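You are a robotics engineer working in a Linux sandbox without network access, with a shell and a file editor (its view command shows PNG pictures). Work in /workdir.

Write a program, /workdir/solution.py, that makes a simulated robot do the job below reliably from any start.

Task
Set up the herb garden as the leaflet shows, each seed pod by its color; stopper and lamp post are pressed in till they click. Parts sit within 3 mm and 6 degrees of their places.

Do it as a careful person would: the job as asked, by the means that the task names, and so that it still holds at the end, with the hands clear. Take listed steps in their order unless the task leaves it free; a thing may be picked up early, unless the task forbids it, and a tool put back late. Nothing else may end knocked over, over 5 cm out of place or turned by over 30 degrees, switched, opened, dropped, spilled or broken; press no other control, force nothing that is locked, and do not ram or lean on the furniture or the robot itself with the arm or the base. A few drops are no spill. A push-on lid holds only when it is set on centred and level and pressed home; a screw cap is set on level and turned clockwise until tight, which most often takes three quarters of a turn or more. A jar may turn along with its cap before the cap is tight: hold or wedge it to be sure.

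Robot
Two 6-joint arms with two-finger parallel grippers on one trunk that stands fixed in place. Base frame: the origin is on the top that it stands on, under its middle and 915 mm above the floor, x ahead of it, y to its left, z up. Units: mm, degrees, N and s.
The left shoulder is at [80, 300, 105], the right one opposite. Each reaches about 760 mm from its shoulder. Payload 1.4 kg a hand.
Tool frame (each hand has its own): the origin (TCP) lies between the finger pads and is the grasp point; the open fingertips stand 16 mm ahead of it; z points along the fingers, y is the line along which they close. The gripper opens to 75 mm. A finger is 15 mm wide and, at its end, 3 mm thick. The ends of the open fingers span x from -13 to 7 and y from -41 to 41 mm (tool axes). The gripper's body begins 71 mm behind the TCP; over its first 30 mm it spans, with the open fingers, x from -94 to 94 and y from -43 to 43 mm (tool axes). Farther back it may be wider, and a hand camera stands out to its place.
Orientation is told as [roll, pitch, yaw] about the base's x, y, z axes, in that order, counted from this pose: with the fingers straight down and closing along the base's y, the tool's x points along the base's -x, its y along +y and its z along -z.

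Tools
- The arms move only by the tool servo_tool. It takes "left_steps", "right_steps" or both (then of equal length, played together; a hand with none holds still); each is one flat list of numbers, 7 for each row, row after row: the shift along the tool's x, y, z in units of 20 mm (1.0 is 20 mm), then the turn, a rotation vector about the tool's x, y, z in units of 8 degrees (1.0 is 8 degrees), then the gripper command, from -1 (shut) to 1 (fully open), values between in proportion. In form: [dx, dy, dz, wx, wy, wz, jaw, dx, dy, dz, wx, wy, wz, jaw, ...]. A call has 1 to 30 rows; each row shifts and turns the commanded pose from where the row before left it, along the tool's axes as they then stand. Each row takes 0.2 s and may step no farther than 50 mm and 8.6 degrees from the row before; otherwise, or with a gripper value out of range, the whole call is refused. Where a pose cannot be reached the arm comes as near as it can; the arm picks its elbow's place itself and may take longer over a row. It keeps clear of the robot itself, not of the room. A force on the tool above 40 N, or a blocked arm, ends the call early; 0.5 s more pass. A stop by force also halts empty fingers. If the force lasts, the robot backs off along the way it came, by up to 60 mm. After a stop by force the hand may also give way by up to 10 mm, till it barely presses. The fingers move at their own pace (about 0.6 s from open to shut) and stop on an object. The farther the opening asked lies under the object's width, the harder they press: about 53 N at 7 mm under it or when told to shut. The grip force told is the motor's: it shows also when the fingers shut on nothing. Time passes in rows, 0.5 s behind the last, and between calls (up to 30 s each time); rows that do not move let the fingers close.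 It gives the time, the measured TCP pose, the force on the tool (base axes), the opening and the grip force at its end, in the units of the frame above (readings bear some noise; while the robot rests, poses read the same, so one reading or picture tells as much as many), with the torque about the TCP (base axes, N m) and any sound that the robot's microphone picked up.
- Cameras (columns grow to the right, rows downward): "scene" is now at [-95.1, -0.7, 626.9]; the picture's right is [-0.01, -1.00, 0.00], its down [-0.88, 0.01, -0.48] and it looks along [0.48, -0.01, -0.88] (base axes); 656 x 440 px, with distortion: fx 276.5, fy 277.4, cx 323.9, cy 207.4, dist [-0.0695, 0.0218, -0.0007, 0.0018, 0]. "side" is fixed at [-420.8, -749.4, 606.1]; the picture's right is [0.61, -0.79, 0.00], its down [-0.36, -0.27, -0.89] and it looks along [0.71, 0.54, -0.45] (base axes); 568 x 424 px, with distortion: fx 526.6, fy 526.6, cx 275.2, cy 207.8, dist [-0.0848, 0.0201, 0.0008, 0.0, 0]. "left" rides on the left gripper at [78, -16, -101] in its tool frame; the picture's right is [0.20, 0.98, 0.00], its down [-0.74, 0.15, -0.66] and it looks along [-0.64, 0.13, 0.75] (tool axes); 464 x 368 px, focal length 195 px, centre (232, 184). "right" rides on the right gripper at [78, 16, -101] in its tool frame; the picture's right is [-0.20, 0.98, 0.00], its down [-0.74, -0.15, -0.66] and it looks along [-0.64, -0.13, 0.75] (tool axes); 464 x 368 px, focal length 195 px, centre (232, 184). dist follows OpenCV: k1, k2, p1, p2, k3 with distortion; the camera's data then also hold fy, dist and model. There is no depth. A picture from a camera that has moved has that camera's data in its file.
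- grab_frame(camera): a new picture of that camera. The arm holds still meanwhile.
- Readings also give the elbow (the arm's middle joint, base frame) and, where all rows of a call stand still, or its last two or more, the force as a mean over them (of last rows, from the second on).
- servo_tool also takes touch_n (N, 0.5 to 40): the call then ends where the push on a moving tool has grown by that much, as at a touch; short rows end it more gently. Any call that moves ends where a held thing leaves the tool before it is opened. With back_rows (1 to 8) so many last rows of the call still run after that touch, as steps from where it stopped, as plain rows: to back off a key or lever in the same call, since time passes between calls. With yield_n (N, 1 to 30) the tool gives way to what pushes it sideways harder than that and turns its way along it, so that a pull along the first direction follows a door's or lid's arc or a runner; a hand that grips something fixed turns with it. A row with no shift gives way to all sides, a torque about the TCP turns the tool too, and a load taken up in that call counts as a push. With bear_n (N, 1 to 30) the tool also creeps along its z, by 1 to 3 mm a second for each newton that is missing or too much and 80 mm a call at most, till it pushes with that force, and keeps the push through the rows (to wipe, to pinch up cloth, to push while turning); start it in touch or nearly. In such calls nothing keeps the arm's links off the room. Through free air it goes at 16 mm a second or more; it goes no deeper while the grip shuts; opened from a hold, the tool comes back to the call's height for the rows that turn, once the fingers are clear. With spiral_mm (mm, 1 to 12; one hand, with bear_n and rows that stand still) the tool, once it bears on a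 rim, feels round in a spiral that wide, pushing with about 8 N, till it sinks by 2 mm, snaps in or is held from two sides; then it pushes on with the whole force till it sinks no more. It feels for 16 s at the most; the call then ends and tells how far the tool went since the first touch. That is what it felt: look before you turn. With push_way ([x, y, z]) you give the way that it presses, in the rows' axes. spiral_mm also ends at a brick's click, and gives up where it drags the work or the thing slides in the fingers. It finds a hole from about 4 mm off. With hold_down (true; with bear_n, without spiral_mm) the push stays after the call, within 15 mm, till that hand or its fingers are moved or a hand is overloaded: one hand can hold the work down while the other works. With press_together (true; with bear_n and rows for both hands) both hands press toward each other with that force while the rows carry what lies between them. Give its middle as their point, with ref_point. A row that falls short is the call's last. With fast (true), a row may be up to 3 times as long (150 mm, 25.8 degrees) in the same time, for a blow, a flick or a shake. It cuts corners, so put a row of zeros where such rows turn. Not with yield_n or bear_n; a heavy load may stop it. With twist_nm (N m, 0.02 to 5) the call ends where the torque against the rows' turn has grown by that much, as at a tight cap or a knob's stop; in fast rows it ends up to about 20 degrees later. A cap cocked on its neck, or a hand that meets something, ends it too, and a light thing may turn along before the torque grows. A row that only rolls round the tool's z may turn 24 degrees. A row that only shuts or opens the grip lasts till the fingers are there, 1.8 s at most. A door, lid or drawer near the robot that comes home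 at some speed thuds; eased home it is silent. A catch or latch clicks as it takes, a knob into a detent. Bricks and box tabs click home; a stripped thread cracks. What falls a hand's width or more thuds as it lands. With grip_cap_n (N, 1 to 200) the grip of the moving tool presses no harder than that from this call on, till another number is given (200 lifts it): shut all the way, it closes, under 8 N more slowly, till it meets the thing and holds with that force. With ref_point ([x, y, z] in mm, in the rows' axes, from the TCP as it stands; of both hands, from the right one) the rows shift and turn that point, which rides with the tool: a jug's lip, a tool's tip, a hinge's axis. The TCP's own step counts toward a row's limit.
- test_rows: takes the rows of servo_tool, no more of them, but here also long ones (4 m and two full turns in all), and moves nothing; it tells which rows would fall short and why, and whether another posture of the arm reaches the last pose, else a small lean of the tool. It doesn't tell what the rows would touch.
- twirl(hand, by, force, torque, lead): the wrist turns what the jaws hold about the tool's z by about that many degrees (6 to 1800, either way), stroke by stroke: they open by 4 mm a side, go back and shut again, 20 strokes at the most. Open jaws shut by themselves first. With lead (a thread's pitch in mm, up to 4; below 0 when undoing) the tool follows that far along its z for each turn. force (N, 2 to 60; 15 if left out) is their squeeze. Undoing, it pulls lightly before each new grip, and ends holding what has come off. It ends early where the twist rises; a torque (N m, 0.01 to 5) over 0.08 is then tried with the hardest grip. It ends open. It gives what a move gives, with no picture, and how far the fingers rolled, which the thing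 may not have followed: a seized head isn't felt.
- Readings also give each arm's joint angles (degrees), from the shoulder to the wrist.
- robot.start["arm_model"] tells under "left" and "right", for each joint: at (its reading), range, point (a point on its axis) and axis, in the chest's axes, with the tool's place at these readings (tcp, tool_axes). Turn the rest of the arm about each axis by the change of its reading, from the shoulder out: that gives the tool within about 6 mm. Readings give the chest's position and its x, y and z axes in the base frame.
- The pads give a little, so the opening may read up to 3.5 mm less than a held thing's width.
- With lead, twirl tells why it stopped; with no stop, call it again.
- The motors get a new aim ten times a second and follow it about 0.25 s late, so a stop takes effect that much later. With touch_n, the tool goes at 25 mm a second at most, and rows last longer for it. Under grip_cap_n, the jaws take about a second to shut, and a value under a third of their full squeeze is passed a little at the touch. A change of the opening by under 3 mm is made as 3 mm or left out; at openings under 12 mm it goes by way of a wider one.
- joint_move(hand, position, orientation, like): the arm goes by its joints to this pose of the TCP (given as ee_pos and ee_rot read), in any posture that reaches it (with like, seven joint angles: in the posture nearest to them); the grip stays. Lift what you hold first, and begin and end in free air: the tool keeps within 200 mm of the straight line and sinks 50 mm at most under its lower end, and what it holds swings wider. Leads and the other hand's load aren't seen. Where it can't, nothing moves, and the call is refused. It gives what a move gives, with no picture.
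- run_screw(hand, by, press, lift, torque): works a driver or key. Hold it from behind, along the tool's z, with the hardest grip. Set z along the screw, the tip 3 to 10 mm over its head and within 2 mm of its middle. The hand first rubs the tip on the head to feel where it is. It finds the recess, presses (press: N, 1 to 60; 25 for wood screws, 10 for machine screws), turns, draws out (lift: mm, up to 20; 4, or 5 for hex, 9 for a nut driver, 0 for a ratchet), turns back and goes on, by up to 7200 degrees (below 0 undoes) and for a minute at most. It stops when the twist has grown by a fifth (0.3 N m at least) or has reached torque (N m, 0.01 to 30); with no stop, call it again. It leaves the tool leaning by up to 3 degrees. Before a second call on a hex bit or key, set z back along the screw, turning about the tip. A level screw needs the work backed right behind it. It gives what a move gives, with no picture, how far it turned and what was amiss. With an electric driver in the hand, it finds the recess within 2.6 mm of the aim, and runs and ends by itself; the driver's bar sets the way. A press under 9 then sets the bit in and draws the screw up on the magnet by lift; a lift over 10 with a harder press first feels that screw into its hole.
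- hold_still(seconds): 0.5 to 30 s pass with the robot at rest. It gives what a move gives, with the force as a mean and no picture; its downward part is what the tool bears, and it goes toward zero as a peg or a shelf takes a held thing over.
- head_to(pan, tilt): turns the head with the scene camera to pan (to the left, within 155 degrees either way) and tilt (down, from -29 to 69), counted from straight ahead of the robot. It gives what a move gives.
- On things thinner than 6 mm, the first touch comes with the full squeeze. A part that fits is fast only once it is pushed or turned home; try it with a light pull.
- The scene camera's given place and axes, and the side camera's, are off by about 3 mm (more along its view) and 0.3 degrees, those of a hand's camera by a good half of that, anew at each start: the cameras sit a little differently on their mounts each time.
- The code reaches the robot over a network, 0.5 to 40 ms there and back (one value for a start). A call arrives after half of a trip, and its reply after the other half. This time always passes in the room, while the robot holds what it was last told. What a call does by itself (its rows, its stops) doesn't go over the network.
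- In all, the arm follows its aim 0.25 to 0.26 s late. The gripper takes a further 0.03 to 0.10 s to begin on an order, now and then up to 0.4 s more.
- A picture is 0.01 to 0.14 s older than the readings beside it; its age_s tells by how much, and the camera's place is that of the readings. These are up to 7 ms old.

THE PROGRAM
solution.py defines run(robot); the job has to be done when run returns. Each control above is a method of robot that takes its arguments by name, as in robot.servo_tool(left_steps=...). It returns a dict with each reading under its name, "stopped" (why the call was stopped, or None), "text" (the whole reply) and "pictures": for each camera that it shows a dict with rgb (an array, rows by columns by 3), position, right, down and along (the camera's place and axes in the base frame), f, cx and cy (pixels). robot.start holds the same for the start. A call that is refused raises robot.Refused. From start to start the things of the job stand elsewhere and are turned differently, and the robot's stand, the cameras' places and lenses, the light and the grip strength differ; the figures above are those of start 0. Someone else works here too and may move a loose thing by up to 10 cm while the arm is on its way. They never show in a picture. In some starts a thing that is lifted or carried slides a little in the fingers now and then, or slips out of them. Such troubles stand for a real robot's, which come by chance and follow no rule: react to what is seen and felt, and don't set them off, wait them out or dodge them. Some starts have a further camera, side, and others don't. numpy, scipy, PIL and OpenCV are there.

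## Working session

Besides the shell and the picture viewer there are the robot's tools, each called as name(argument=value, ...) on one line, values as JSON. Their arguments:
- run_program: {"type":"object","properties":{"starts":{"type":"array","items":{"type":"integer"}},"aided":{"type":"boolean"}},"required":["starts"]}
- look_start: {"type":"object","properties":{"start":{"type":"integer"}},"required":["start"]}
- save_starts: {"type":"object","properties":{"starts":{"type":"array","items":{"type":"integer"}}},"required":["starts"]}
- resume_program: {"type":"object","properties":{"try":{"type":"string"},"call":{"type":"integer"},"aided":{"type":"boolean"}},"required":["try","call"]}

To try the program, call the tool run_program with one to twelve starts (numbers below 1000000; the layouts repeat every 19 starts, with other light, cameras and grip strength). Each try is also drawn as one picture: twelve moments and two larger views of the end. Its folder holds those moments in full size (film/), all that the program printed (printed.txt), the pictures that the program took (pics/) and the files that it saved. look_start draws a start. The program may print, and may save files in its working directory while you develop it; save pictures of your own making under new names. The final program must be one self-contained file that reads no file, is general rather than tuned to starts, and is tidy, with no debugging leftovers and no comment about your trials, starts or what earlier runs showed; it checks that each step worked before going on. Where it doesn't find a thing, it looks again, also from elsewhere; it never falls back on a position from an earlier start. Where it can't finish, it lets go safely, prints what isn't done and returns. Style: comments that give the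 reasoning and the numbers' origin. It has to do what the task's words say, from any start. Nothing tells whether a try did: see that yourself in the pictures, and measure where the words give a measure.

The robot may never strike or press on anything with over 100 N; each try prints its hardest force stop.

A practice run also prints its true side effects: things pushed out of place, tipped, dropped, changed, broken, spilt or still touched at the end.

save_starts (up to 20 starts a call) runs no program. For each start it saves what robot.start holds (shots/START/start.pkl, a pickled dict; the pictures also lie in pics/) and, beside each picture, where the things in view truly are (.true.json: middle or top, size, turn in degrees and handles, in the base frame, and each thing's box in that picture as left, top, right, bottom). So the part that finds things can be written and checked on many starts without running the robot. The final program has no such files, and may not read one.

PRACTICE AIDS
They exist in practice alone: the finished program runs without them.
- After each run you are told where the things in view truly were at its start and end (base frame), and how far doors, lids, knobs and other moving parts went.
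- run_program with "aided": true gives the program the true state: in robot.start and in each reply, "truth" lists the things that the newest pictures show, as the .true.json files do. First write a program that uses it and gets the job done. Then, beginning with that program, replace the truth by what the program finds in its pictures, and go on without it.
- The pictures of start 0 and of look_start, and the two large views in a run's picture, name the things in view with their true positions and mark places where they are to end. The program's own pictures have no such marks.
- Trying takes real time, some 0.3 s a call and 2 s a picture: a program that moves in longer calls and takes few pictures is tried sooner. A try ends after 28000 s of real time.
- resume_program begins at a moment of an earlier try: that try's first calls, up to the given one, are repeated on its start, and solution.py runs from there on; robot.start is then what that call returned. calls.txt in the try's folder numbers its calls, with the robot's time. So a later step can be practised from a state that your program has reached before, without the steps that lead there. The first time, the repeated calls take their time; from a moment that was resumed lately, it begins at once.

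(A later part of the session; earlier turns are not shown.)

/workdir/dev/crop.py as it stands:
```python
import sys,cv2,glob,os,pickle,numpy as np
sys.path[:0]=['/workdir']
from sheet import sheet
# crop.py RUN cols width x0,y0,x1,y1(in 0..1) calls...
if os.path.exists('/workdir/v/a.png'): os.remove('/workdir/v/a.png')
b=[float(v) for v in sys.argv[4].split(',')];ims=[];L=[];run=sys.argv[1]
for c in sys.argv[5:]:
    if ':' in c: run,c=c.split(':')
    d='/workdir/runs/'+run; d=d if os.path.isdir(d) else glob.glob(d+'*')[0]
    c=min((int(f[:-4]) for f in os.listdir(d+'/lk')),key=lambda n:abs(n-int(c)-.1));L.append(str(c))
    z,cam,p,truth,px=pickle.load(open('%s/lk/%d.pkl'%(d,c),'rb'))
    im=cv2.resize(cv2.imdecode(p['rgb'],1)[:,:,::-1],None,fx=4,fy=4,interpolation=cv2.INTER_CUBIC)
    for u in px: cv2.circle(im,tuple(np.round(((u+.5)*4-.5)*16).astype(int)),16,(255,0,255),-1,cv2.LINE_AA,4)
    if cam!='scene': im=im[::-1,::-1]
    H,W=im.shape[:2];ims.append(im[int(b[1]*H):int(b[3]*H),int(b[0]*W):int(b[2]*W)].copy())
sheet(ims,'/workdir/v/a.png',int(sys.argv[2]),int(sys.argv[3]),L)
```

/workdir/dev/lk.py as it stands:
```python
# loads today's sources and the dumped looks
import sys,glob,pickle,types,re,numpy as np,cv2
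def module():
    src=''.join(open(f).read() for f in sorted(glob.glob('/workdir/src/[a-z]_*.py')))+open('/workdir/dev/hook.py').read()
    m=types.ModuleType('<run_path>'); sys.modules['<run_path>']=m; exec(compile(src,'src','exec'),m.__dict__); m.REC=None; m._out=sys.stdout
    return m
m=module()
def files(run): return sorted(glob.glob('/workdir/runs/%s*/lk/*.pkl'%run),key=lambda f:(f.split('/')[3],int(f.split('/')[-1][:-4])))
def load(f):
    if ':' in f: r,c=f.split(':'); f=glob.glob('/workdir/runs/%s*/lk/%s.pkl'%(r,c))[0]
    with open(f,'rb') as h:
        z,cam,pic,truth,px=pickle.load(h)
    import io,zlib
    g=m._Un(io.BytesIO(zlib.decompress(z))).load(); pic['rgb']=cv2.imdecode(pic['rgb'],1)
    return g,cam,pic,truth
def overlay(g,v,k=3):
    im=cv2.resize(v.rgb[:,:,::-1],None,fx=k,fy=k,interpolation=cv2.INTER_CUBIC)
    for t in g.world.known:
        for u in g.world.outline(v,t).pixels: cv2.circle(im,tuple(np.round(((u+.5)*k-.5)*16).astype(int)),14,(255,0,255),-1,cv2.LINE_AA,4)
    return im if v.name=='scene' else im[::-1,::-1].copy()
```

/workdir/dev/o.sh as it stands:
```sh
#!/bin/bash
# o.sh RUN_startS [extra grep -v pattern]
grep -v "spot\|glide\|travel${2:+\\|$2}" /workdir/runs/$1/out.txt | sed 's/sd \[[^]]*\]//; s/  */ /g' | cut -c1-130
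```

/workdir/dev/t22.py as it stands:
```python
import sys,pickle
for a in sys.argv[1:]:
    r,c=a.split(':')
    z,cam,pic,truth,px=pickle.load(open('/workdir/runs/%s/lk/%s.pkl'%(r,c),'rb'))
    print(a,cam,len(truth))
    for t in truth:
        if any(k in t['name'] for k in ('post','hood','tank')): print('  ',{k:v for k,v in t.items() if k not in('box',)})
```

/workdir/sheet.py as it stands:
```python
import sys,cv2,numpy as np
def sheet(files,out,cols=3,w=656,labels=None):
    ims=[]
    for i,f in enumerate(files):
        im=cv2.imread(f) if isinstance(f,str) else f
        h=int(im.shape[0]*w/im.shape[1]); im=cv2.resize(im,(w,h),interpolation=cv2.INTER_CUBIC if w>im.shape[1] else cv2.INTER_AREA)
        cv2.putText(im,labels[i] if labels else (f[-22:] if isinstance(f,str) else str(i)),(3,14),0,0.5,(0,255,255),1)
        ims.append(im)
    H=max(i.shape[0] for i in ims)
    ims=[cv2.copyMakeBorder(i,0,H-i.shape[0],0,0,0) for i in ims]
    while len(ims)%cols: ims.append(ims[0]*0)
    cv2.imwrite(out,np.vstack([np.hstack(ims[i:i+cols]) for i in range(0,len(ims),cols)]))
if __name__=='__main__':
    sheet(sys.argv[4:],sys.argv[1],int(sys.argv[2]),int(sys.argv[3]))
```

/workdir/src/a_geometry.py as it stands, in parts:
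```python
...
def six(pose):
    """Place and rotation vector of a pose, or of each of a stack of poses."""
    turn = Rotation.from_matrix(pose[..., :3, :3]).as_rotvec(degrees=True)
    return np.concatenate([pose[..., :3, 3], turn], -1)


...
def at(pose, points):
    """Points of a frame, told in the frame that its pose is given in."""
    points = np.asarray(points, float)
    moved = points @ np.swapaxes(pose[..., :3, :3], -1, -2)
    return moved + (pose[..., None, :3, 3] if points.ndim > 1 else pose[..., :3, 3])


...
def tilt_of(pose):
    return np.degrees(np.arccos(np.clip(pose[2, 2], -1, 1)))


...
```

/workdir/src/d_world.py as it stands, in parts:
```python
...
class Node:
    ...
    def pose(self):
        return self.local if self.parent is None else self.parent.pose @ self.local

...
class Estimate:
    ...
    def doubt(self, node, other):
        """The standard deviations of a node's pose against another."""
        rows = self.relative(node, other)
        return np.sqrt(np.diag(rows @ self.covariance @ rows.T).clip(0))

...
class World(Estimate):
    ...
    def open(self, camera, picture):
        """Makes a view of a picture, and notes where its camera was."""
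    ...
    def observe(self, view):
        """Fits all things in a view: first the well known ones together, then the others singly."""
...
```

```bash
cd /workdir && cat > dev/t31.py <<'E'
import sys; sys.path[:0]=['/workdir/dev']
from lk import *
import io
m._out=io.StringIO()
run,lo,hi=sys.argv[1],int(sys.argv[2]),int(sys.argv[3])
for f in files(run):
    n=int(f.split('/')[-1][:-4])
    if not lo<=n<=hi: continue
    g,cam,pic,truth=load(f); w=g.world
    v=w.open(cam,pic); w.observe(v)
    T={t['name'].split()[-1]:t for t in truth}
    s='%d %-5s'%(n,cam)
    for name,c in (('tank',(12.5,0,38)),('hood',(58.4,0,17))):
        th=w[name]; p=m.at(th.pose,c); yaw=np.degrees(np.arctan2(-th.pose[0,1],th.pose[1,1]))
        if name in T: s+=' | %s err %s yaw %.1f true %d sd %.1f tilt %.1f true %d'%(name,p-T[name]['centre'],yaw,T[name]['yaw']+90,w.doubt(th,None)[5],m.tilt_of(th.pose),T[name]['tilt'])
        else: s+=' | %s yaw %.1f'%(name,yaw)
    print(s,'| post',m.six(w['post'].local)[3:], ' '.join('%s %.0f'%(t.name[:4],c) for t,(sc,c) in v.fits.items() if c>15))
E
python dev/t31.py 030_start21 398 490; echo; python dev/t31.py 030_start14 455 500
```

```text
398 left  | tank err [ 2.2 -1.7 -0.2] yaw 1.6 true 1 sd 0.2 tilt 0.2 true 0 | hood err [ 1.2 -3.1  0.7] yaw 5.0 true 5 sd 0.1 tilt 0.1 true 0 | post [  -0.9 -150.8    0.5] tank 69 stop 26 post 85
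400 right | tank err [ 2.1 -1.7 -0.2] yaw 1.5 true 1 sd 0.2 tilt 0.2 true 0 | hood err [ 1.2 -3.1  0.8] yaw 5.0 true 5 sd 0.1 tilt 0.1 true 0 | post [  -1.8 -150.5    0.8] blue 20 dome 18 post 51
401 left  | tank err [ 2.3 -1.  -0.2] yaw 1.5 true 1 sd 0.2 tilt 0.2 true 0 | hood err [ 1.2 -3.1  0.8] yaw 5.0 true 5 sd 0.1 tilt 0.1 true 0 | post [  -1.2 -150.9    0.5] tank 64 stop 38 post 89 dome 18
420 right | tank err [ 2.2 -1.4 -0.2] yaw 1.5 true 1 sd 0.4 tilt 0.2 true 0 | hood err [ 1.  -2.8  0.7] yaw 4.9 true 5 sd 0.3 tilt 0.1 true 0 | post [0. 0. 0.] boar 53 hood 108
422 right | tank err [ 2.1 -1.5 -0.2] yaw 1.5 true 1 sd 0.4 tilt 0.2 true 0 | hood err [ 0.6 -2.9  0.7] yaw 5.0 true 5 sd 0.2 tilt 0.1 true 0 | post [0. 0. 0.] boar 53 hood 114
427 right | tank err [ 2.1 -1.4 -0.2] yaw 1.5 true 1 sd 0.4 tilt 0.2 true 0 | hood err [ 1.4 -2.5  0.8] yaw 4.9 true 5 sd 0.3 tilt 0.2 true 0 | post [0. 0. 0.] hood 84
429 right | tank err [ 2.1 -1.5 -0.2] yaw 1.5 true 1 sd 0.4 tilt 0.2 true 0 | hood err [ 1.2 -2.6  0.9] yaw 4.9 true 5 sd 0.3 tilt 1.5 true 2 | post [0. 0. 0.] boar 18 hood 84
433 left  | tank err [ 2.8 -1.5 -0.2] yaw 1.9 true 1 sd 0.2 tilt 0.2 true 0 | hood err [ 2.6  1.8 -0.1] yaw 2.3 true 2 sd 0.4 tilt 6.5 true 7 | post [0.4 0.3 1.5] tank 56 deck 49 post 132 dome 18 blue 27 dome 17 dome 17 boar 63 hood 64
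434 right | tank err [ 2.1 -0.1 -0.2] yaw 1.8 true 1 sd 0.2 tilt 0.2 true 0 | hood err [ 3.3 -1.2 -0.3] yaw 2.1 true 2 sd 0.4 tilt 6.1 true 7 | post [0.7 0.3 1.3] post 78 hood 84
436 left  | tank err [ 2.4  0.1 -0.2] yaw 1.8 true 1 sd 0.1 tilt 0.2 true 0 | hood err [ 4.7 -0.9  2.3] yaw 3.6 true 4 sd 0.3 tilt 7.3 true 8 | post [0.5 0.3 1.8] tank 57 boar 63 deck 49 post 131 dome 17 blue 26 dome 17 dome 17 hood 66
437 right | tank err [ 2.5 -0.1 -0.2] yaw 1.7 true 1 sd 0.1 tilt 0.2 true 0 | hood err [ 4.7 -1.2  1.6] yaw 3.6 true 4 sd 0.3 tilt 7.3 true 8 | post [0.4 0.2 1.7] post 77 hood 84
446 left  | tank err [ 2.3 -0.5 -0.2] yaw 1.2 true 2 sd 0.2 tilt 0.2 true 0 | hood err [1.8 0.9 1.4] yaw 3.9 true 5 sd 0.4 tilt 7.9 true 8 | post [0.4 0.2 2.1] tank 51 post 137 dome 18 boar 47 hood 90
447 right | tank err [ 2.3  0.1 -0.2] yaw 1.1 true 2 sd 0.2 tilt 0.2 true 0 | hood err [1.5 0.2 0.5] yaw 4.0 true 5 sd 0.3 tilt 8.0 true 8 | post [0.2 0.1 2.1] post 75 hood 85
449 left  | tank err [ 2.4  0.5 -0.2] yaw 1.0 true 2 sd 0.2 tilt 0.2 true 0 | hood err [1.5 0.5 0.8] yaw 3.0 true 4 sd 0.3 tilt 8.2 true 9 | post [0.1 0.1 2.5] tank 49 boar 48 post 131 dome 17 hood 83
450 right | tank err [ 2.4  0.4 -0.2] yaw 1.0 true 2 sd 0.2 tilt 0.2 true 0 | hood err [ 1.3 -0.   0.1] yaw 3.0 true 4 sd 0.3 tilt 8.2 true 9 | post [0.1 0.1 2.5] post 77 hood 85
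459 left  | tank err [ 3.1 -0.8 -0.2] yaw 2.5 true 2 sd 0.4 tilt 0.2 true 0 | hood err [2.9 0.4 0.5] yaw 4.3 true 5 sd 0.2 tilt 8.7 true 9 | post [0.1 0.1 2.6] post 110 boar 27 hood 65
460 right | tank err [ 1.9  0.3 -0.2] yaw 2.7 true 2 sd 0.4 tilt 0.2 true 0 | hood err [1.7 0.7 0.6] yaw 4.5 true 5 sd 0.2 tilt 8.5 true 9 | post [0.1 0.  2.6] post 78 hood 85
462 left  | tank err [ 2.   0.2 -0.2] yaw 2.9 true 2 sd 0.3 tilt 0.2 true 0 | hood err [ 2.3 -0.4  2.4] yaw 6.1 true 7 sd 0.2 tilt 8.5 true 9 | post [0.  0.  2.6] boar 27 post 87 hood 70
463 right | tank err [ 2.5 -0.4 -0.2] yaw 2.9 true 2 sd 0.3 tilt 0.2 true 0 | hood err [ 2.  -0.4  1.6] yaw 6.1 true 7 sd 0.2 tilt 8.3 true 9 | post [-0.   0.   2.6] post 77 hood 85
472 left  | tank err [ 2.9  0.3 -0.2] yaw 2.3 true 2 sd 0.2 tilt 0.2 true 0 | hood err [2.4 0.1 1.6] yaw 5.1 true 7 sd 0.2 tilt 7.4 true 8 | post [-0.   0.   2.7] tank 60 deck 45 post 137 blue 24 dome 20 boar 54 hood 68
473 right | tank err [ 3.  -0.2 -0.2] yaw 2.3 true 2 sd 0.2 tilt 0.2 true 0 | hood err [1.1 0.  1.2] yaw 5.4 true 7 sd 0.2 tilt 7.6 true 8 | post [-0.1 -0.   2.7] post 78 hood 85
475 left  | tank err [ 3.3  0.  -0.2] yaw 2.3 true 2 sd 0.1 tilt 0.2 true 0 | hood err [1.7 0.8 2.5] yaw 6.0 true 7 sd 0.2 tilt 7.9 true 9 | post [-0.2 -0.   2.7] tank 60 boar 54 deck 45 post 122 dome 15 blue 24 dome 20 hood 79
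476 right | tank err [ 3.2 -0.1 -0.2] yaw 2.3 true 2 sd 0.1 tilt 0.2 true 0 | hood err [1.9 0.6 1.6] yaw 6.1 true 7 sd 0.2 tilt 7.8 true 9 | post [-0.3 -0.1  2.7] post 78 hood 85
485 left  | tank err [ 3.8  1.8 -0.2] yaw 2.1 true 2 sd 0.2 tilt 0.2 true 0 | hood err [ 4.8 -0.5  3.6] yaw 5.8 true 7 sd 0.4 tilt 7.6 true 9 | post [-0.3 -0.1  2.7] tank 51 post 143 blue 21 dome 19 dome 16 boar 76 hood 67
486 right | tank err [ 4.   0.2 -0.2] yaw 1.8 true 2 sd 0.2 tilt 0.2 true 0 | hood err [ 3.3 -0.2  5. ] yaw 5.9 true 7 sd 0.3 tilt 7.8 true 9 | post [-0.3 -0.1  2.7] post 81 hood 84
488 left  | tank err [ 4.5  0.6 -0.2] yaw 1.8 true 2 sd 0.2 tilt 0.2 true 0 | hood err [4.1 0.1 5.6] yaw 5.5 true 6 sd 0.2 tilt 8.8 true 10 | post [-0.4 -0.1  2.7] tank 51 boar 76 post 142 blue 19 dome 19 hood 76
489 right | tank err [ 4.5  0.5 -0.2] yaw 1.8 true 2 sd 0.2 tilt 0.2 true 0 | hood err [2.8 0.3 5. ] yaw 5.5 true 6 sd 0.2 tilt 8.7 true 10 | post [-0.4 -0.1  2.7] post 77 hood 85

459 right | tank err [ 0.4 -0.4 -0.3] yaw 11.3 true 11 sd 0.4 tilt 0.1 true 0 | hood err [-0.1 -1.3  0.5] yaw 2.6 true 2 sd 0.2 tilt 0.1 true 0 | post [0. 0. 0.] boar 49 hood 86
461 right | tank err [ 0.4 -0.4 -0.3] yaw 11.3 true 11 sd 0.4 tilt 0.1 true 0 | hood err [-0.  -0.8  1.1] yaw 2.7 true 2 sd 0.3 tilt 1.7 true 2 | post [0. 0. 0.] hood 86
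465 left  | tank err [ 1.   0.3 -0.3] yaw 11.6 true 11 sd 0.2 tilt 0.1 true 0 | hood err [ 2.6 -0.4  2.4] yaw 11.7 true 12 sd 0.4 tilt 6.5 true 7 | post [1.  0.4 1.7] tank 62 deck 62 post 141 dome 22 blue 38 dome 20 boar 37 hood 70
466 right | tank err [ 1.2  0.1 -0.3] yaw 11.5 true 11 sd 0.1 tilt 0.1 true 0 | hood err [ 0.2 -0.4  1.9] yaw 12.1 true 12 sd 0.2 tilt 6.7 true 7 | post [-0.2 -0.3  1.9] tank 38 dips 16 post 70 hood 86
468 left  | tank err [ 1.2  0.6 -0.3] yaw 11.5 true 11 sd 0.1 tilt 0.1 true 0 | hood err [-0.3  2.1  1.7] yaw 13.9 true 14 sd 0.2 tilt 7.2 true 8 | post [-0.2 -0.2  2.4] tank 63 boar 36 deck 62 post 138 dome 22 blue 37 dome 20 hood 48
469 right | tank err [ 1.   0.5 -0.3] yaw 11.5 true 11 sd 0.1 tilt 0.1 true 0 | hood err [-0.5  0.3  0.6] yaw 13.8 true 14 sd 0.2 tilt 7.3 true 8 | post [-0.1 -0.2  2.4] tank 52 dips 22 post 66 hood 86 dome 17
478 left  | tank err [-0.   1.5 -0.3] yaw 11.7 true 11 sd 0.1 tilt 0.1 true 0 | hood err [0.7 1.8 2.2] yaw 14.8 true 15 sd 0.3 tilt 8.2 true 8 | post [-0.1 -0.   2.5] tank 60 deck 59 stop 38 post 127 dome 22 red  24 yell 24 purp 49 blue 24 dome 16 dome 20 dome 17 boar 42 hood 48
479 right | tank err [-0.1  2.  -0.3] yaw 11.6 true 11 sd 0.1 tilt 0.1 true 0 | hood err [-1.4  0.8  1.3] yaw 15.4 true 15 sd 0.2 tilt 8.1 true 8 | post [0.1 0.  2.5] tank 31 post 70 hood 86
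481 left  | tank err [-0.1  2.1 -0.3] yaw 11.6 true 11 sd 0.1 tilt 0.1 true 0 | hood err [0.6 1.4 0.8] yaw 14.8 true 15 sd 0.2 tilt 8.1 true 8 | post [0.1 0.1 2.5] tank 60 boar 42 deck 59 stop 38 post 127 dome 22 red  23 yell 24 purp 49 blue 24 dome 16 dome 20 dome 18 hood 71
482 right | tank err [-0.   2.1 -0.3] yaw 11.6 true 11 sd 0.1 tilt 0.1 true 0 | hood err [ 0.1 -0.   0.4] yaw 14.7 true 15 sd 0.2 tilt 8.1 true 8 | post [0.2 0.1 2.5] tank 46 dips 18 post 69 hood 87
491 left  | tank err [-0.6  3.5 -0.3] yaw 12.0 true 11 sd 0.2 tilt 0.1 true 0 | hood err [-1.3  2.6 -0.1] yaw 14.2 true 15 sd 0.3 tilt 7.3 true 8 | post [0.2 0.1 2.4] tank 47 post 123 blue 24 boar 92 hood 64
492 right | tank err [-0.   3.2 -0.3] yaw 11.8 true 11 sd 0.2 tilt 0.1 true 0 | hood err [-2.1  2.2  0.9] yaw 14.8 true 15 sd 0.2 tilt 7.7 true 8 | post [0.2 0.1 2.4] post 70 hood 93
494 left  | tank err [ 0.1  3.3 -0.3] yaw 11.8 true 11 sd 0.2 tilt 0.1 true 0 | hood err [0.2 2.1 2.4] yaw 14.7 true 15 sd 0.2 tilt 8.7 true 9 | post [0.2 0.  2.4] tank 44 boar 72 post 121 blue 24 hood 69
495 right | tank err [ 0.3  3.1 -0.3] yaw 11.7 true 11 sd 0.1 tilt 0.1 true 0 | hood err [-0.5  1.5  1.4] yaw 14.7 true 15 sd 0.2 tilt 8.6 true 9 | post [0.2 0.  2.4] tank 34 post 69 hood 87
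```

```bash
cd /workdir && sed -n '/== post/,$p' runs/030_start4/out.txt | cut -c1-200 | sed 's/  */ /g' | head -75
```

```text
== post tank
 travel right [ 289.8 -300.1 300. ] room 18 at 150 [-5.7 -2.6 -0.4 0.6 -1.2 -1.1]
 plan cost 1.2 lean 30 back 0 turn 0 spin 0
 travel left [379.8 461. 239.6] room 18 at 0 [-0.8 -0.3 -1.6 -0.3 -0.3 -0. ]
 look 524 left | all 0.49
 glide [ 2.6 -0.5 1.9 0.1 0.3 -0.1] [4.2 2.2 2.9]
 look 526 left | all 0.48
 glide [-0.6 -1.8 0.5 -0.2 0.1 0.5] [-1. 0.5 2. ]
 width 23.2
 look 530 left | all 0.45
 in hand [ 0.4 -0.6 0.2 -0.4 -0.7 -0.1]
 glide [ 2.3 -1.1 0.7 0.1 0.2 -0. ] [-4. -2.3 -4. ]
 look 532 left post 0.49 | all 0.44
 watch cost 16.0 room 32 range 254
 travel right [359.5 -96.7 123.8] room 18 at 0 [ 2.6 -0.1 1. -0.4 0.5 -0.4]
 travel left [356.2 56.5 227. ] room 18 at 220 [-2.8 -2.2 0.1 0.2 0.6 -0. ]
 look 535 right dome 0.22 post 0.49 | all 0.51
 look 536 left post 0.52 | all 0.58
 hover [ 4. -4.7 67.5 -5.2 -9. 0.3] [-1.7 4.1 -3.1] 
 glide [ 2.6 0.5 3.8 -0.6 0.5 0.7] [ 2.7 -4.9 3.1]
 look 538 right dome 0.14 post 0.43 | all 0.50
 look 539 left post 0.50 | all 0.56
 seen [ 2. -0.9 44.1 -3.9 -8.2 0. ] [ 2.7 -4.9 3.1] 
 glide [ 0.9 1.2 0.5 -0.5 0.4 0.2] [ 2.7 -4.4 2.6]
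 touch [ 1.8 -0.7 39.2 -4.5 -8.6 0. ] [ 2.7 -4.4 2.6] 
 glide [ 3.4 2.4 2.4 -0.6 0.6 0.4] [ 2.5 -4. 3.8]
 down [ 0.6 0.6 35.4 -4.3 -8.4 -0. ] [ 2.5 -4. 3.8] 
 glide [ 2.8 -0.2 4.3 -0.4 0.7 0.2] [ 4.7 -4.2 2. ]
 slid [-0.9 0.4 34.1 -4.5 -8.3 0. ] [ 4.7 -4.2 2. ] 
 glide [ 0.9 0.5 3.6 -0.4 1. 0.4] [-3.5 3.1 -4.7]
 righted [-1.2 1.7 23.5 0.5 1. -0.1] [-3.5 3.1 -4.7] 
 glide [ 0.9 -0.6 2.6 -0.4 0.4 0.3] [ 4.8 -4.1 3.1]
 sunk [-0.4 0.5 23.8 0.5 0.4 -0. ] [ 4.8 -4.1 3.1] 
 IN [-0.4 0.5 23.8 0.5 0.4 -0. ] [ 4.8 -4.1 3.1] 
 glide [ 0. -0.5 1.8 -0.3 0.2 0.1] [ 4.3 -5.2 2.7]
 down [ 0.5 0.3 12.2 0.3 0.1 0. ] [ 4.3 -5.2 2.7] 
 glide [-0.6 -0.8 0.7 -0.3 0.1 0.1] [ 4.4 -4.8 2.7]
 down [ 0.6 -0.1 1.9 0.3 0.1 0. ] [ 4.4 -4.8 2.7] 
 glide [-1.6 0.1 -3.3 0.1 -0.1 -0.1] [ 3. -4.3 4.3]
 down [ 0. -0.1 1.7 -0.1 -0.1 -0. ] [ 3. -4.3 4.3] 
 glide [ 1.1 0.2 1.1 -0.1 0.2 0.2] [-2. 1.9 1.2]
 pressed [-0.9 0.6 0.2 0.1 0.1 -0.1] [-2. 1.9 1.2] 
 glide [ 1.5 0.4 0.6 -0.1 0.3 0.2] [-0.8 0. 6.9]
 pressed [-2.6 1.3 -1.1 0.2 0.4 -0.3] [-0.8 0. 6.9] 
 glide [ 1.3 0.6 0.8 -0.4 0.4 0.2] [-2.2 2. 11.6]
 pressed [-4.2 2.9 -2.4 0.7 0.9 -0.3] [-2.2 2. 11.6] 
 glide [ 0.6 -0.7 0.9 -0.2 0.4 0.2] [-1.4 1.2 16.7]
 pressed [-5.3 2.9 -3.5 1. 1.3 -0.4] [-1.4 1.2 16.7] 
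 glide [ 2.7 0.2 4.3 -0.7 0.8 0.5] [-0.8 -0.2 20.7]
 pressed [-7.3 5. -8.5 1.8 2. -0.5] [-0.8 -0.2 20.7] 
 text: heard: snap
 glide [ 1.6 -0.8 3.3 -0.2 0.4 0.3] [-1.8 1.5 24.6]
 pressed [ -8.1 5.1 -12.2 2.1 2.5 -0.6] [-1.8 1.5 24.6] 
 glide [-8.6 -1.5 -8.6 1.1 -1.7 -0.8] [-1.9 1.9 1.5]
 glide [-3.3 1. -0.5 2.3 -1.8 -0.5] [ 0.2 -1.3 -1.7]
## call 557 t 2999
== hood post
 travel left [289.8 299.9 300. ] room 18 at 0 [ 1.4 -0.8 -4.4 -0.2 -1. -0.2]
 plan cost 1.7 lean 45 back 0 turn 0 spin 0
 travel right [ 393.8 -418.7 105. ] room 18 at 0 [ 2.1 0.7 0.7 0.5 0.5 -0.5]
 look 560 right | all 0.67
 glide [-1.1 -0. 1.4 -0.1 0.6 -0.1] [0.3 0.8 2.6]
 look 562 right | all 0.70
 glide [-1. 0.6 -0.4 -0.2 -0.1 -0.3] [0.5 0.9 2.8]
 width 29.4
 look 566 right | all 0.67
 in hand [-0.3 -0.1 0.8 -0.2 0. 0.2]
 glide [10.4 3.2 1.2 -0.6 1.8 0.6] [ 0.3 -0.1 -5.2]
 look 568 right hood 0.67 | all 0.67
 watch cost 17.4 room 36 range 282
 travel left [270.3 169.1 246.2] room 18 at 0 [ 0.8 0.5 2.7 0.4 0.2 -0.1]
 travel right [304.4 37.2 270.9] room 1 at 180 [ 7.4 0.9 0.8 -0.5 1.4 -0.9]
 look 572 left tank 0.13 deck 0.24 post 0.22 red 0.16 hood 0.47 | all 0.27
 look 573 right post 0.23 hood 0.53 | all 0.40
 look 574 right post 0.21 hood 0.54 | all 0.40
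```

```bash
cd /workdir && sed -n '/== post/,$p' runs/030_start4/out.txt | cut -c1-200 | sed 's/  */ /g' | sed -n '76,110p'; python dev/crop.py 030_start4 3 500 0,0,1,1 535 539 572 573 579 585 && echo ok
```

```text
 spot tank 0.00 None
 travel right [ 359.8 -300.1 300. ] room 5 at 300 [ 1.5 0.6 3.4 -0.1 1.3 -0.5]
 weigh camera -0.08 -> 0.40
 look 579 scene board 0.21 mat 0.15 | all 0.43
 spot tank 0.30 [295.4 37.9 0. 0. 0. 9.4]
 watch cost 18.7 room 31 range 315
 travel right [239.1 -17.2 190.9] room 18 at 0 [ 5. 3.8 0.6 -0.9 0.6 1.1]
 weigh hand 0.05 -> 0.16
 look 582 right hood 0.49 | all 0.45
 spot tank 0.23 [ 418.1 -117.5 0. 0. 0. -19.5]
 watch cost 24.0 room 53 range 364
 travel right [225.7 4.9 213.7] room 18 at 0 [-3.4 -3.3 -0.8 -0. 0.4 -0.2]
 weigh hand 0.11 -> 0.36
 look 584 right hood 0.48 | all 0.58
 spot tank 0.38 [180.4 264.2 0. 0. 0. 77.1]
 watch cost 75.7 room 27 range 162
 travel left [155.2 414.9 249.1] room 18 at 260 [ 1.7 -2. 4.5 -7.8 -2.6 -0.2]
 travel right [170.7 276.4 272.2] room -1 at 380 [ 6.8 -4.8 -5.3 -1.2 -2.3 -2. ]
 look 588 left tank -0.01 post -0.03 hood 0.45 | all 0.20
 look 589 right post -0.03 hood 0.61 | all 0.41
 watch cost 13.1 room 80 range 255
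 travel right [271. -30.5 153.6] room 2 at 380 [-0. -4.7 -0.3 -0.3 -0.5 0.2]
 look 592 right yellow 0.01 hood 0.48 | all 0.33
 spot tank 0.26 [339.7 285.6 9. 0. 0. 70.4]
 watch cost 13.4 room 65 range 260
 travel right [160.4 20.9 144.6] room 18 at 0 [ 2.3 1.4 0.9 -0.5 -0.1 -0.1]
 look 594 right mat 0.14 hood 0.61 | all 0.38
 spot tank 0.20 [367.8 134. 0. 0. 0. 70.9]
 watch cost 15.7 room 65 range 256
 travel right [319.6 42.8 135.1] room 18 at 0 [ 7.3 26.5 -5.4 -5.9 1.4 -1.7]
 look 596 right deck 0.03 post -0.03 red -0.04 yellow -0.02 hood 0.55 | all 0.10
 spot tank 0.17 [338.7 33.8 0. 0. 0. -26.2]
!! TROUBLE the tank cannot be found
 travel right [ 393.1 -417.2 76.3] room 18 at 0 [ 5.6 -1.6 -0.6 0.4 1.1 0.5]
 look 598 left post -0.02 | all 0.17
ok
```

View /workdir/v/a.png

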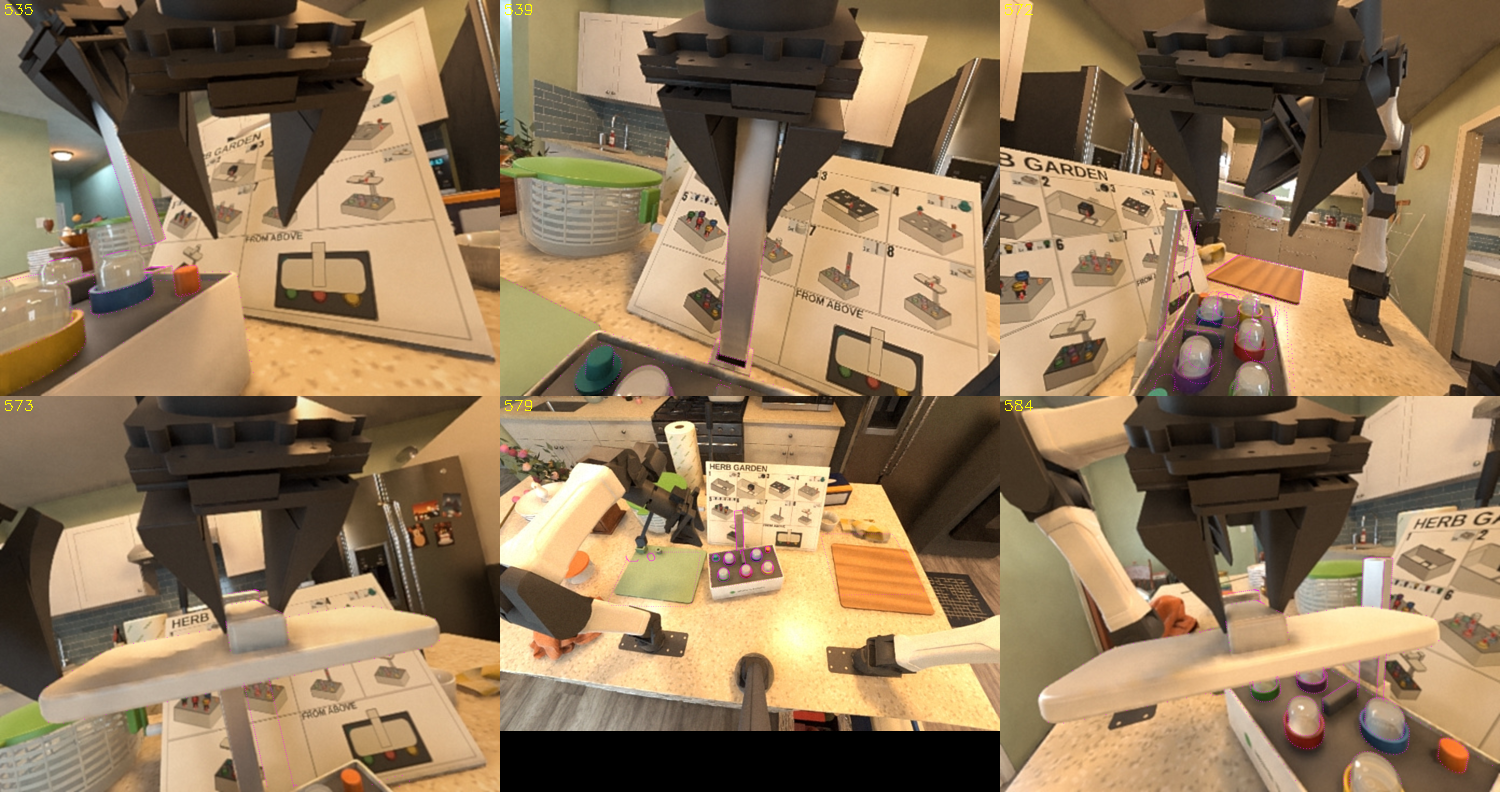

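```bash
cd /workdir && python dev/t22.py 030_start4:539 030_start4:572 | grep tank; dev/o.sh 030_start3 'watch' | sed -n '/== dipstick/,$p' | head -60 | cut -c1-110
```

```text
   {'name': 'herb garden tank', 'centre': [308.0, 43.0, 38.0], 'size': [230.0, 165.0, 76.0], 'yaw': -84.0, 'tilt': 0, 'foot_top_z': [0.0, 76.0]}
   {'name': 'herb garden tank', 'centre': [317.0, 59.0, 38.0], 'size': [230.0, 165.0, 76.0], 'yaw': -74.0, 'tilt': 0, 'foot_top_z': [0.0, 76.0]}
== dipstick deck
 plan cost 0.1 lean 14 back 0 turn 15 spin -75
 look 114 left | all 0.53
 look 116 left | all 0.54
 width 15.7
 look 121 left | all 0.53
 in hand [ 0.8 -0.7 -0.4 -0.5 -0. -0.2]
 look 123 left dipstick 0.53 | all 0.53
 look 125 left dipstick 0.48 | all 0.59
 hover [ 0.9 0.9 82. 0.8 -2.5 0. ] [-3.5 4.9 -3.2] TRUE [368.0, -43.0] z102 t3 y-64
 look 127 left dipstick 0.51 | all 0.60
 seen [-1.1 -2.5 54.6 -1. 0.4 0. ] [-4.9 5.1 -2.7] TRUE [366.0, -44.0] z76 t0 y-65
 sunk [-3.7 -2.8 50.6 -0.6 -0.2 -0. ] [ 6. -5.7 6.7] 
 look 129 left dipstick 0.53 | all 0.60
 BLOCKED [-4.5 -3.7 49.4 -1.2 0.6 0. ] [ 6. -5.7 6.7] TRUE [364.0, -41.0] z71 t0 y-65
 look 132 left dipstick 0.46 | all 0.60
 hover [ 0.1 1.1 78.4 0. -1.1 0. ] [-5.1 6.4 -4.6] TRUE [369.0, -44.0] z99 t3 y-65
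 look 134 left dipstick 0.49 | all 0.60
 seen [-4.5 -0.2 56.1 -0.6 1.4 0. ] [ 5.8 -5.5 3.4] TRUE [367.0, -41.0] z78 t1 y-65
 sunk [-4.9 -0.2 49. -0.2 0.4 0. ] [ 5.7 -5.8 6.2] 
 look 136 left dipstick 0.51 | all 0.59
 BLOCKED [-6.3 -1.2 49. -0.9 1.6 0. ] [ 5.7 -5.8 6.2] TRUE [366.0, -40.0] z71 t2 y-65
 look 139 left dipstick 0.43 | all 0.59
 hover [-1.2 1.1 77.3 -0. 0.6 0. ] [-5.7 7.2 -5.1] TRUE [370.0, -44.0] z98 t4 y-65
 look 141 left dipstick 0.43 | all 0.59
 seen [-1.1 -1. 57.3 -0.5 0.4 0. ] [ 6.6 -6.7 4.1] TRUE [368.0, -45.0] z78 t4 y-65
 sunk [-1.3 -0.9 49.2 -0.2 -0.3 -0. ] [ 5.7 -5.8 5.5] 
 look 143 left dipstick 0.45 | all 0.59
 BLOCKED [-2.2 -1.8 49.2 -0.8 0.9 0. ] [ 5.7 -5.8 5.5] TRUE [368.0, -44.0] z70 t5 y-65
 look 146 left dipstick 0.45 | all 0.60
 hover [-0.9 2.3 77.7 0.5 -0.2 0. ] [-5.5 7.2 -5.1] TRUE [371.0, -44.0] z98 t6 y-64
 look 148 left dipstick 0.40 | all 0.59
 seen [ 0.1 -1.3 60. -0.5 0.4 0. ] [ 5.7 -5.9 3.8] TRUE [369.0, -46.0] z81 t5 y-64
 sunk [-0.5 -0.9 49.4 -0.1 -0.4 -0. ] [ 4.8 -6. 5.1] 
 look 150 left dipstick 0.41 | all 0.58
 BLOCKED [-0.7 -1. 49.5 -0.3 -0.2 -0. ] [ 4.8 -6. 5.1] TRUE [369.0, -45.0] z70 t6 y-64
 look 153 left dipstick 0.42 | all 0.59
 hover [-1.1 -0.2 77. -0.5 0.7 0. ] [-5.7 6.4 -4.8] TRUE [370.0, -45.0] z98 t7 y-64
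 look 155 left dipstick 0.35 | all 0.58
 seen [-0.3 0.2 57.8 -0.4 0.8 0. ] [ 6.5 -6.1 3.5] TRUE [371.0, -46.0] z78 t7 y-64
 sunk [-0.7 0.2 49.1 -0. -0.4 -0. ] [ 5.2 -5.7 4.5] 
 look 157 left dipstick 0.38 | all 0.57
 BLOCKED [ 0.5 0.5 49.2 0.3 -1.3 0. ] [ 5.2 -5.7 4.5] TRUE [370.0, -45.0] z70 t8 y-64
 look 160 left dipstick 0.41 | all 0.59
 hover [-1.7 0.8 75. -0.1 0.7 0. ] [-5.2 6.9 -5.1] TRUE [370.0, -44.0] z96 t7 y-64
 look 162 left dipstick 0.34 | all 0.59
 seen [-0.5 0.7 58.5 -0.1 0.5 0. ] [ 5.9 -6.2 3.8] TRUE [371.0, -45.0] z79 t8 y-64
 sunk [-1.5 -0. 48.8 0.1 -0.4 0. ] [ 5. -5.5 3.7] 
 look 164 left dipstick 0.42 | all 0.58
 BLOCKED [-1.3 0. 49. 0.1 -0.8 0. ] [ 5. -5.5 3.7] TRUE [369.0, -44.0] z70 t9 y-63
!! TROUBLE it does not go in
 look 167 left dipstick 0.44 | all 0.54
 plan cost 0.6 lean 18 back 0 turn 15 spin -75
 look 173 left dipstick 0.12 | all 0.45
 look 174 left dipstick 0.11 | all 0.45
 look 178 scene | all 0.59
 look 181 left | all 0.53
 look 183 left | all 0.52
 look 185 left | all 0.45
 look 187 left | all 0.48
```

```bash
cd /workdir && python dev/crop.py 030_start3 3 500 0.3,0.35,0.7,0.9 127 129 143 150 157 164 && echo ok
```

```text
ok
```

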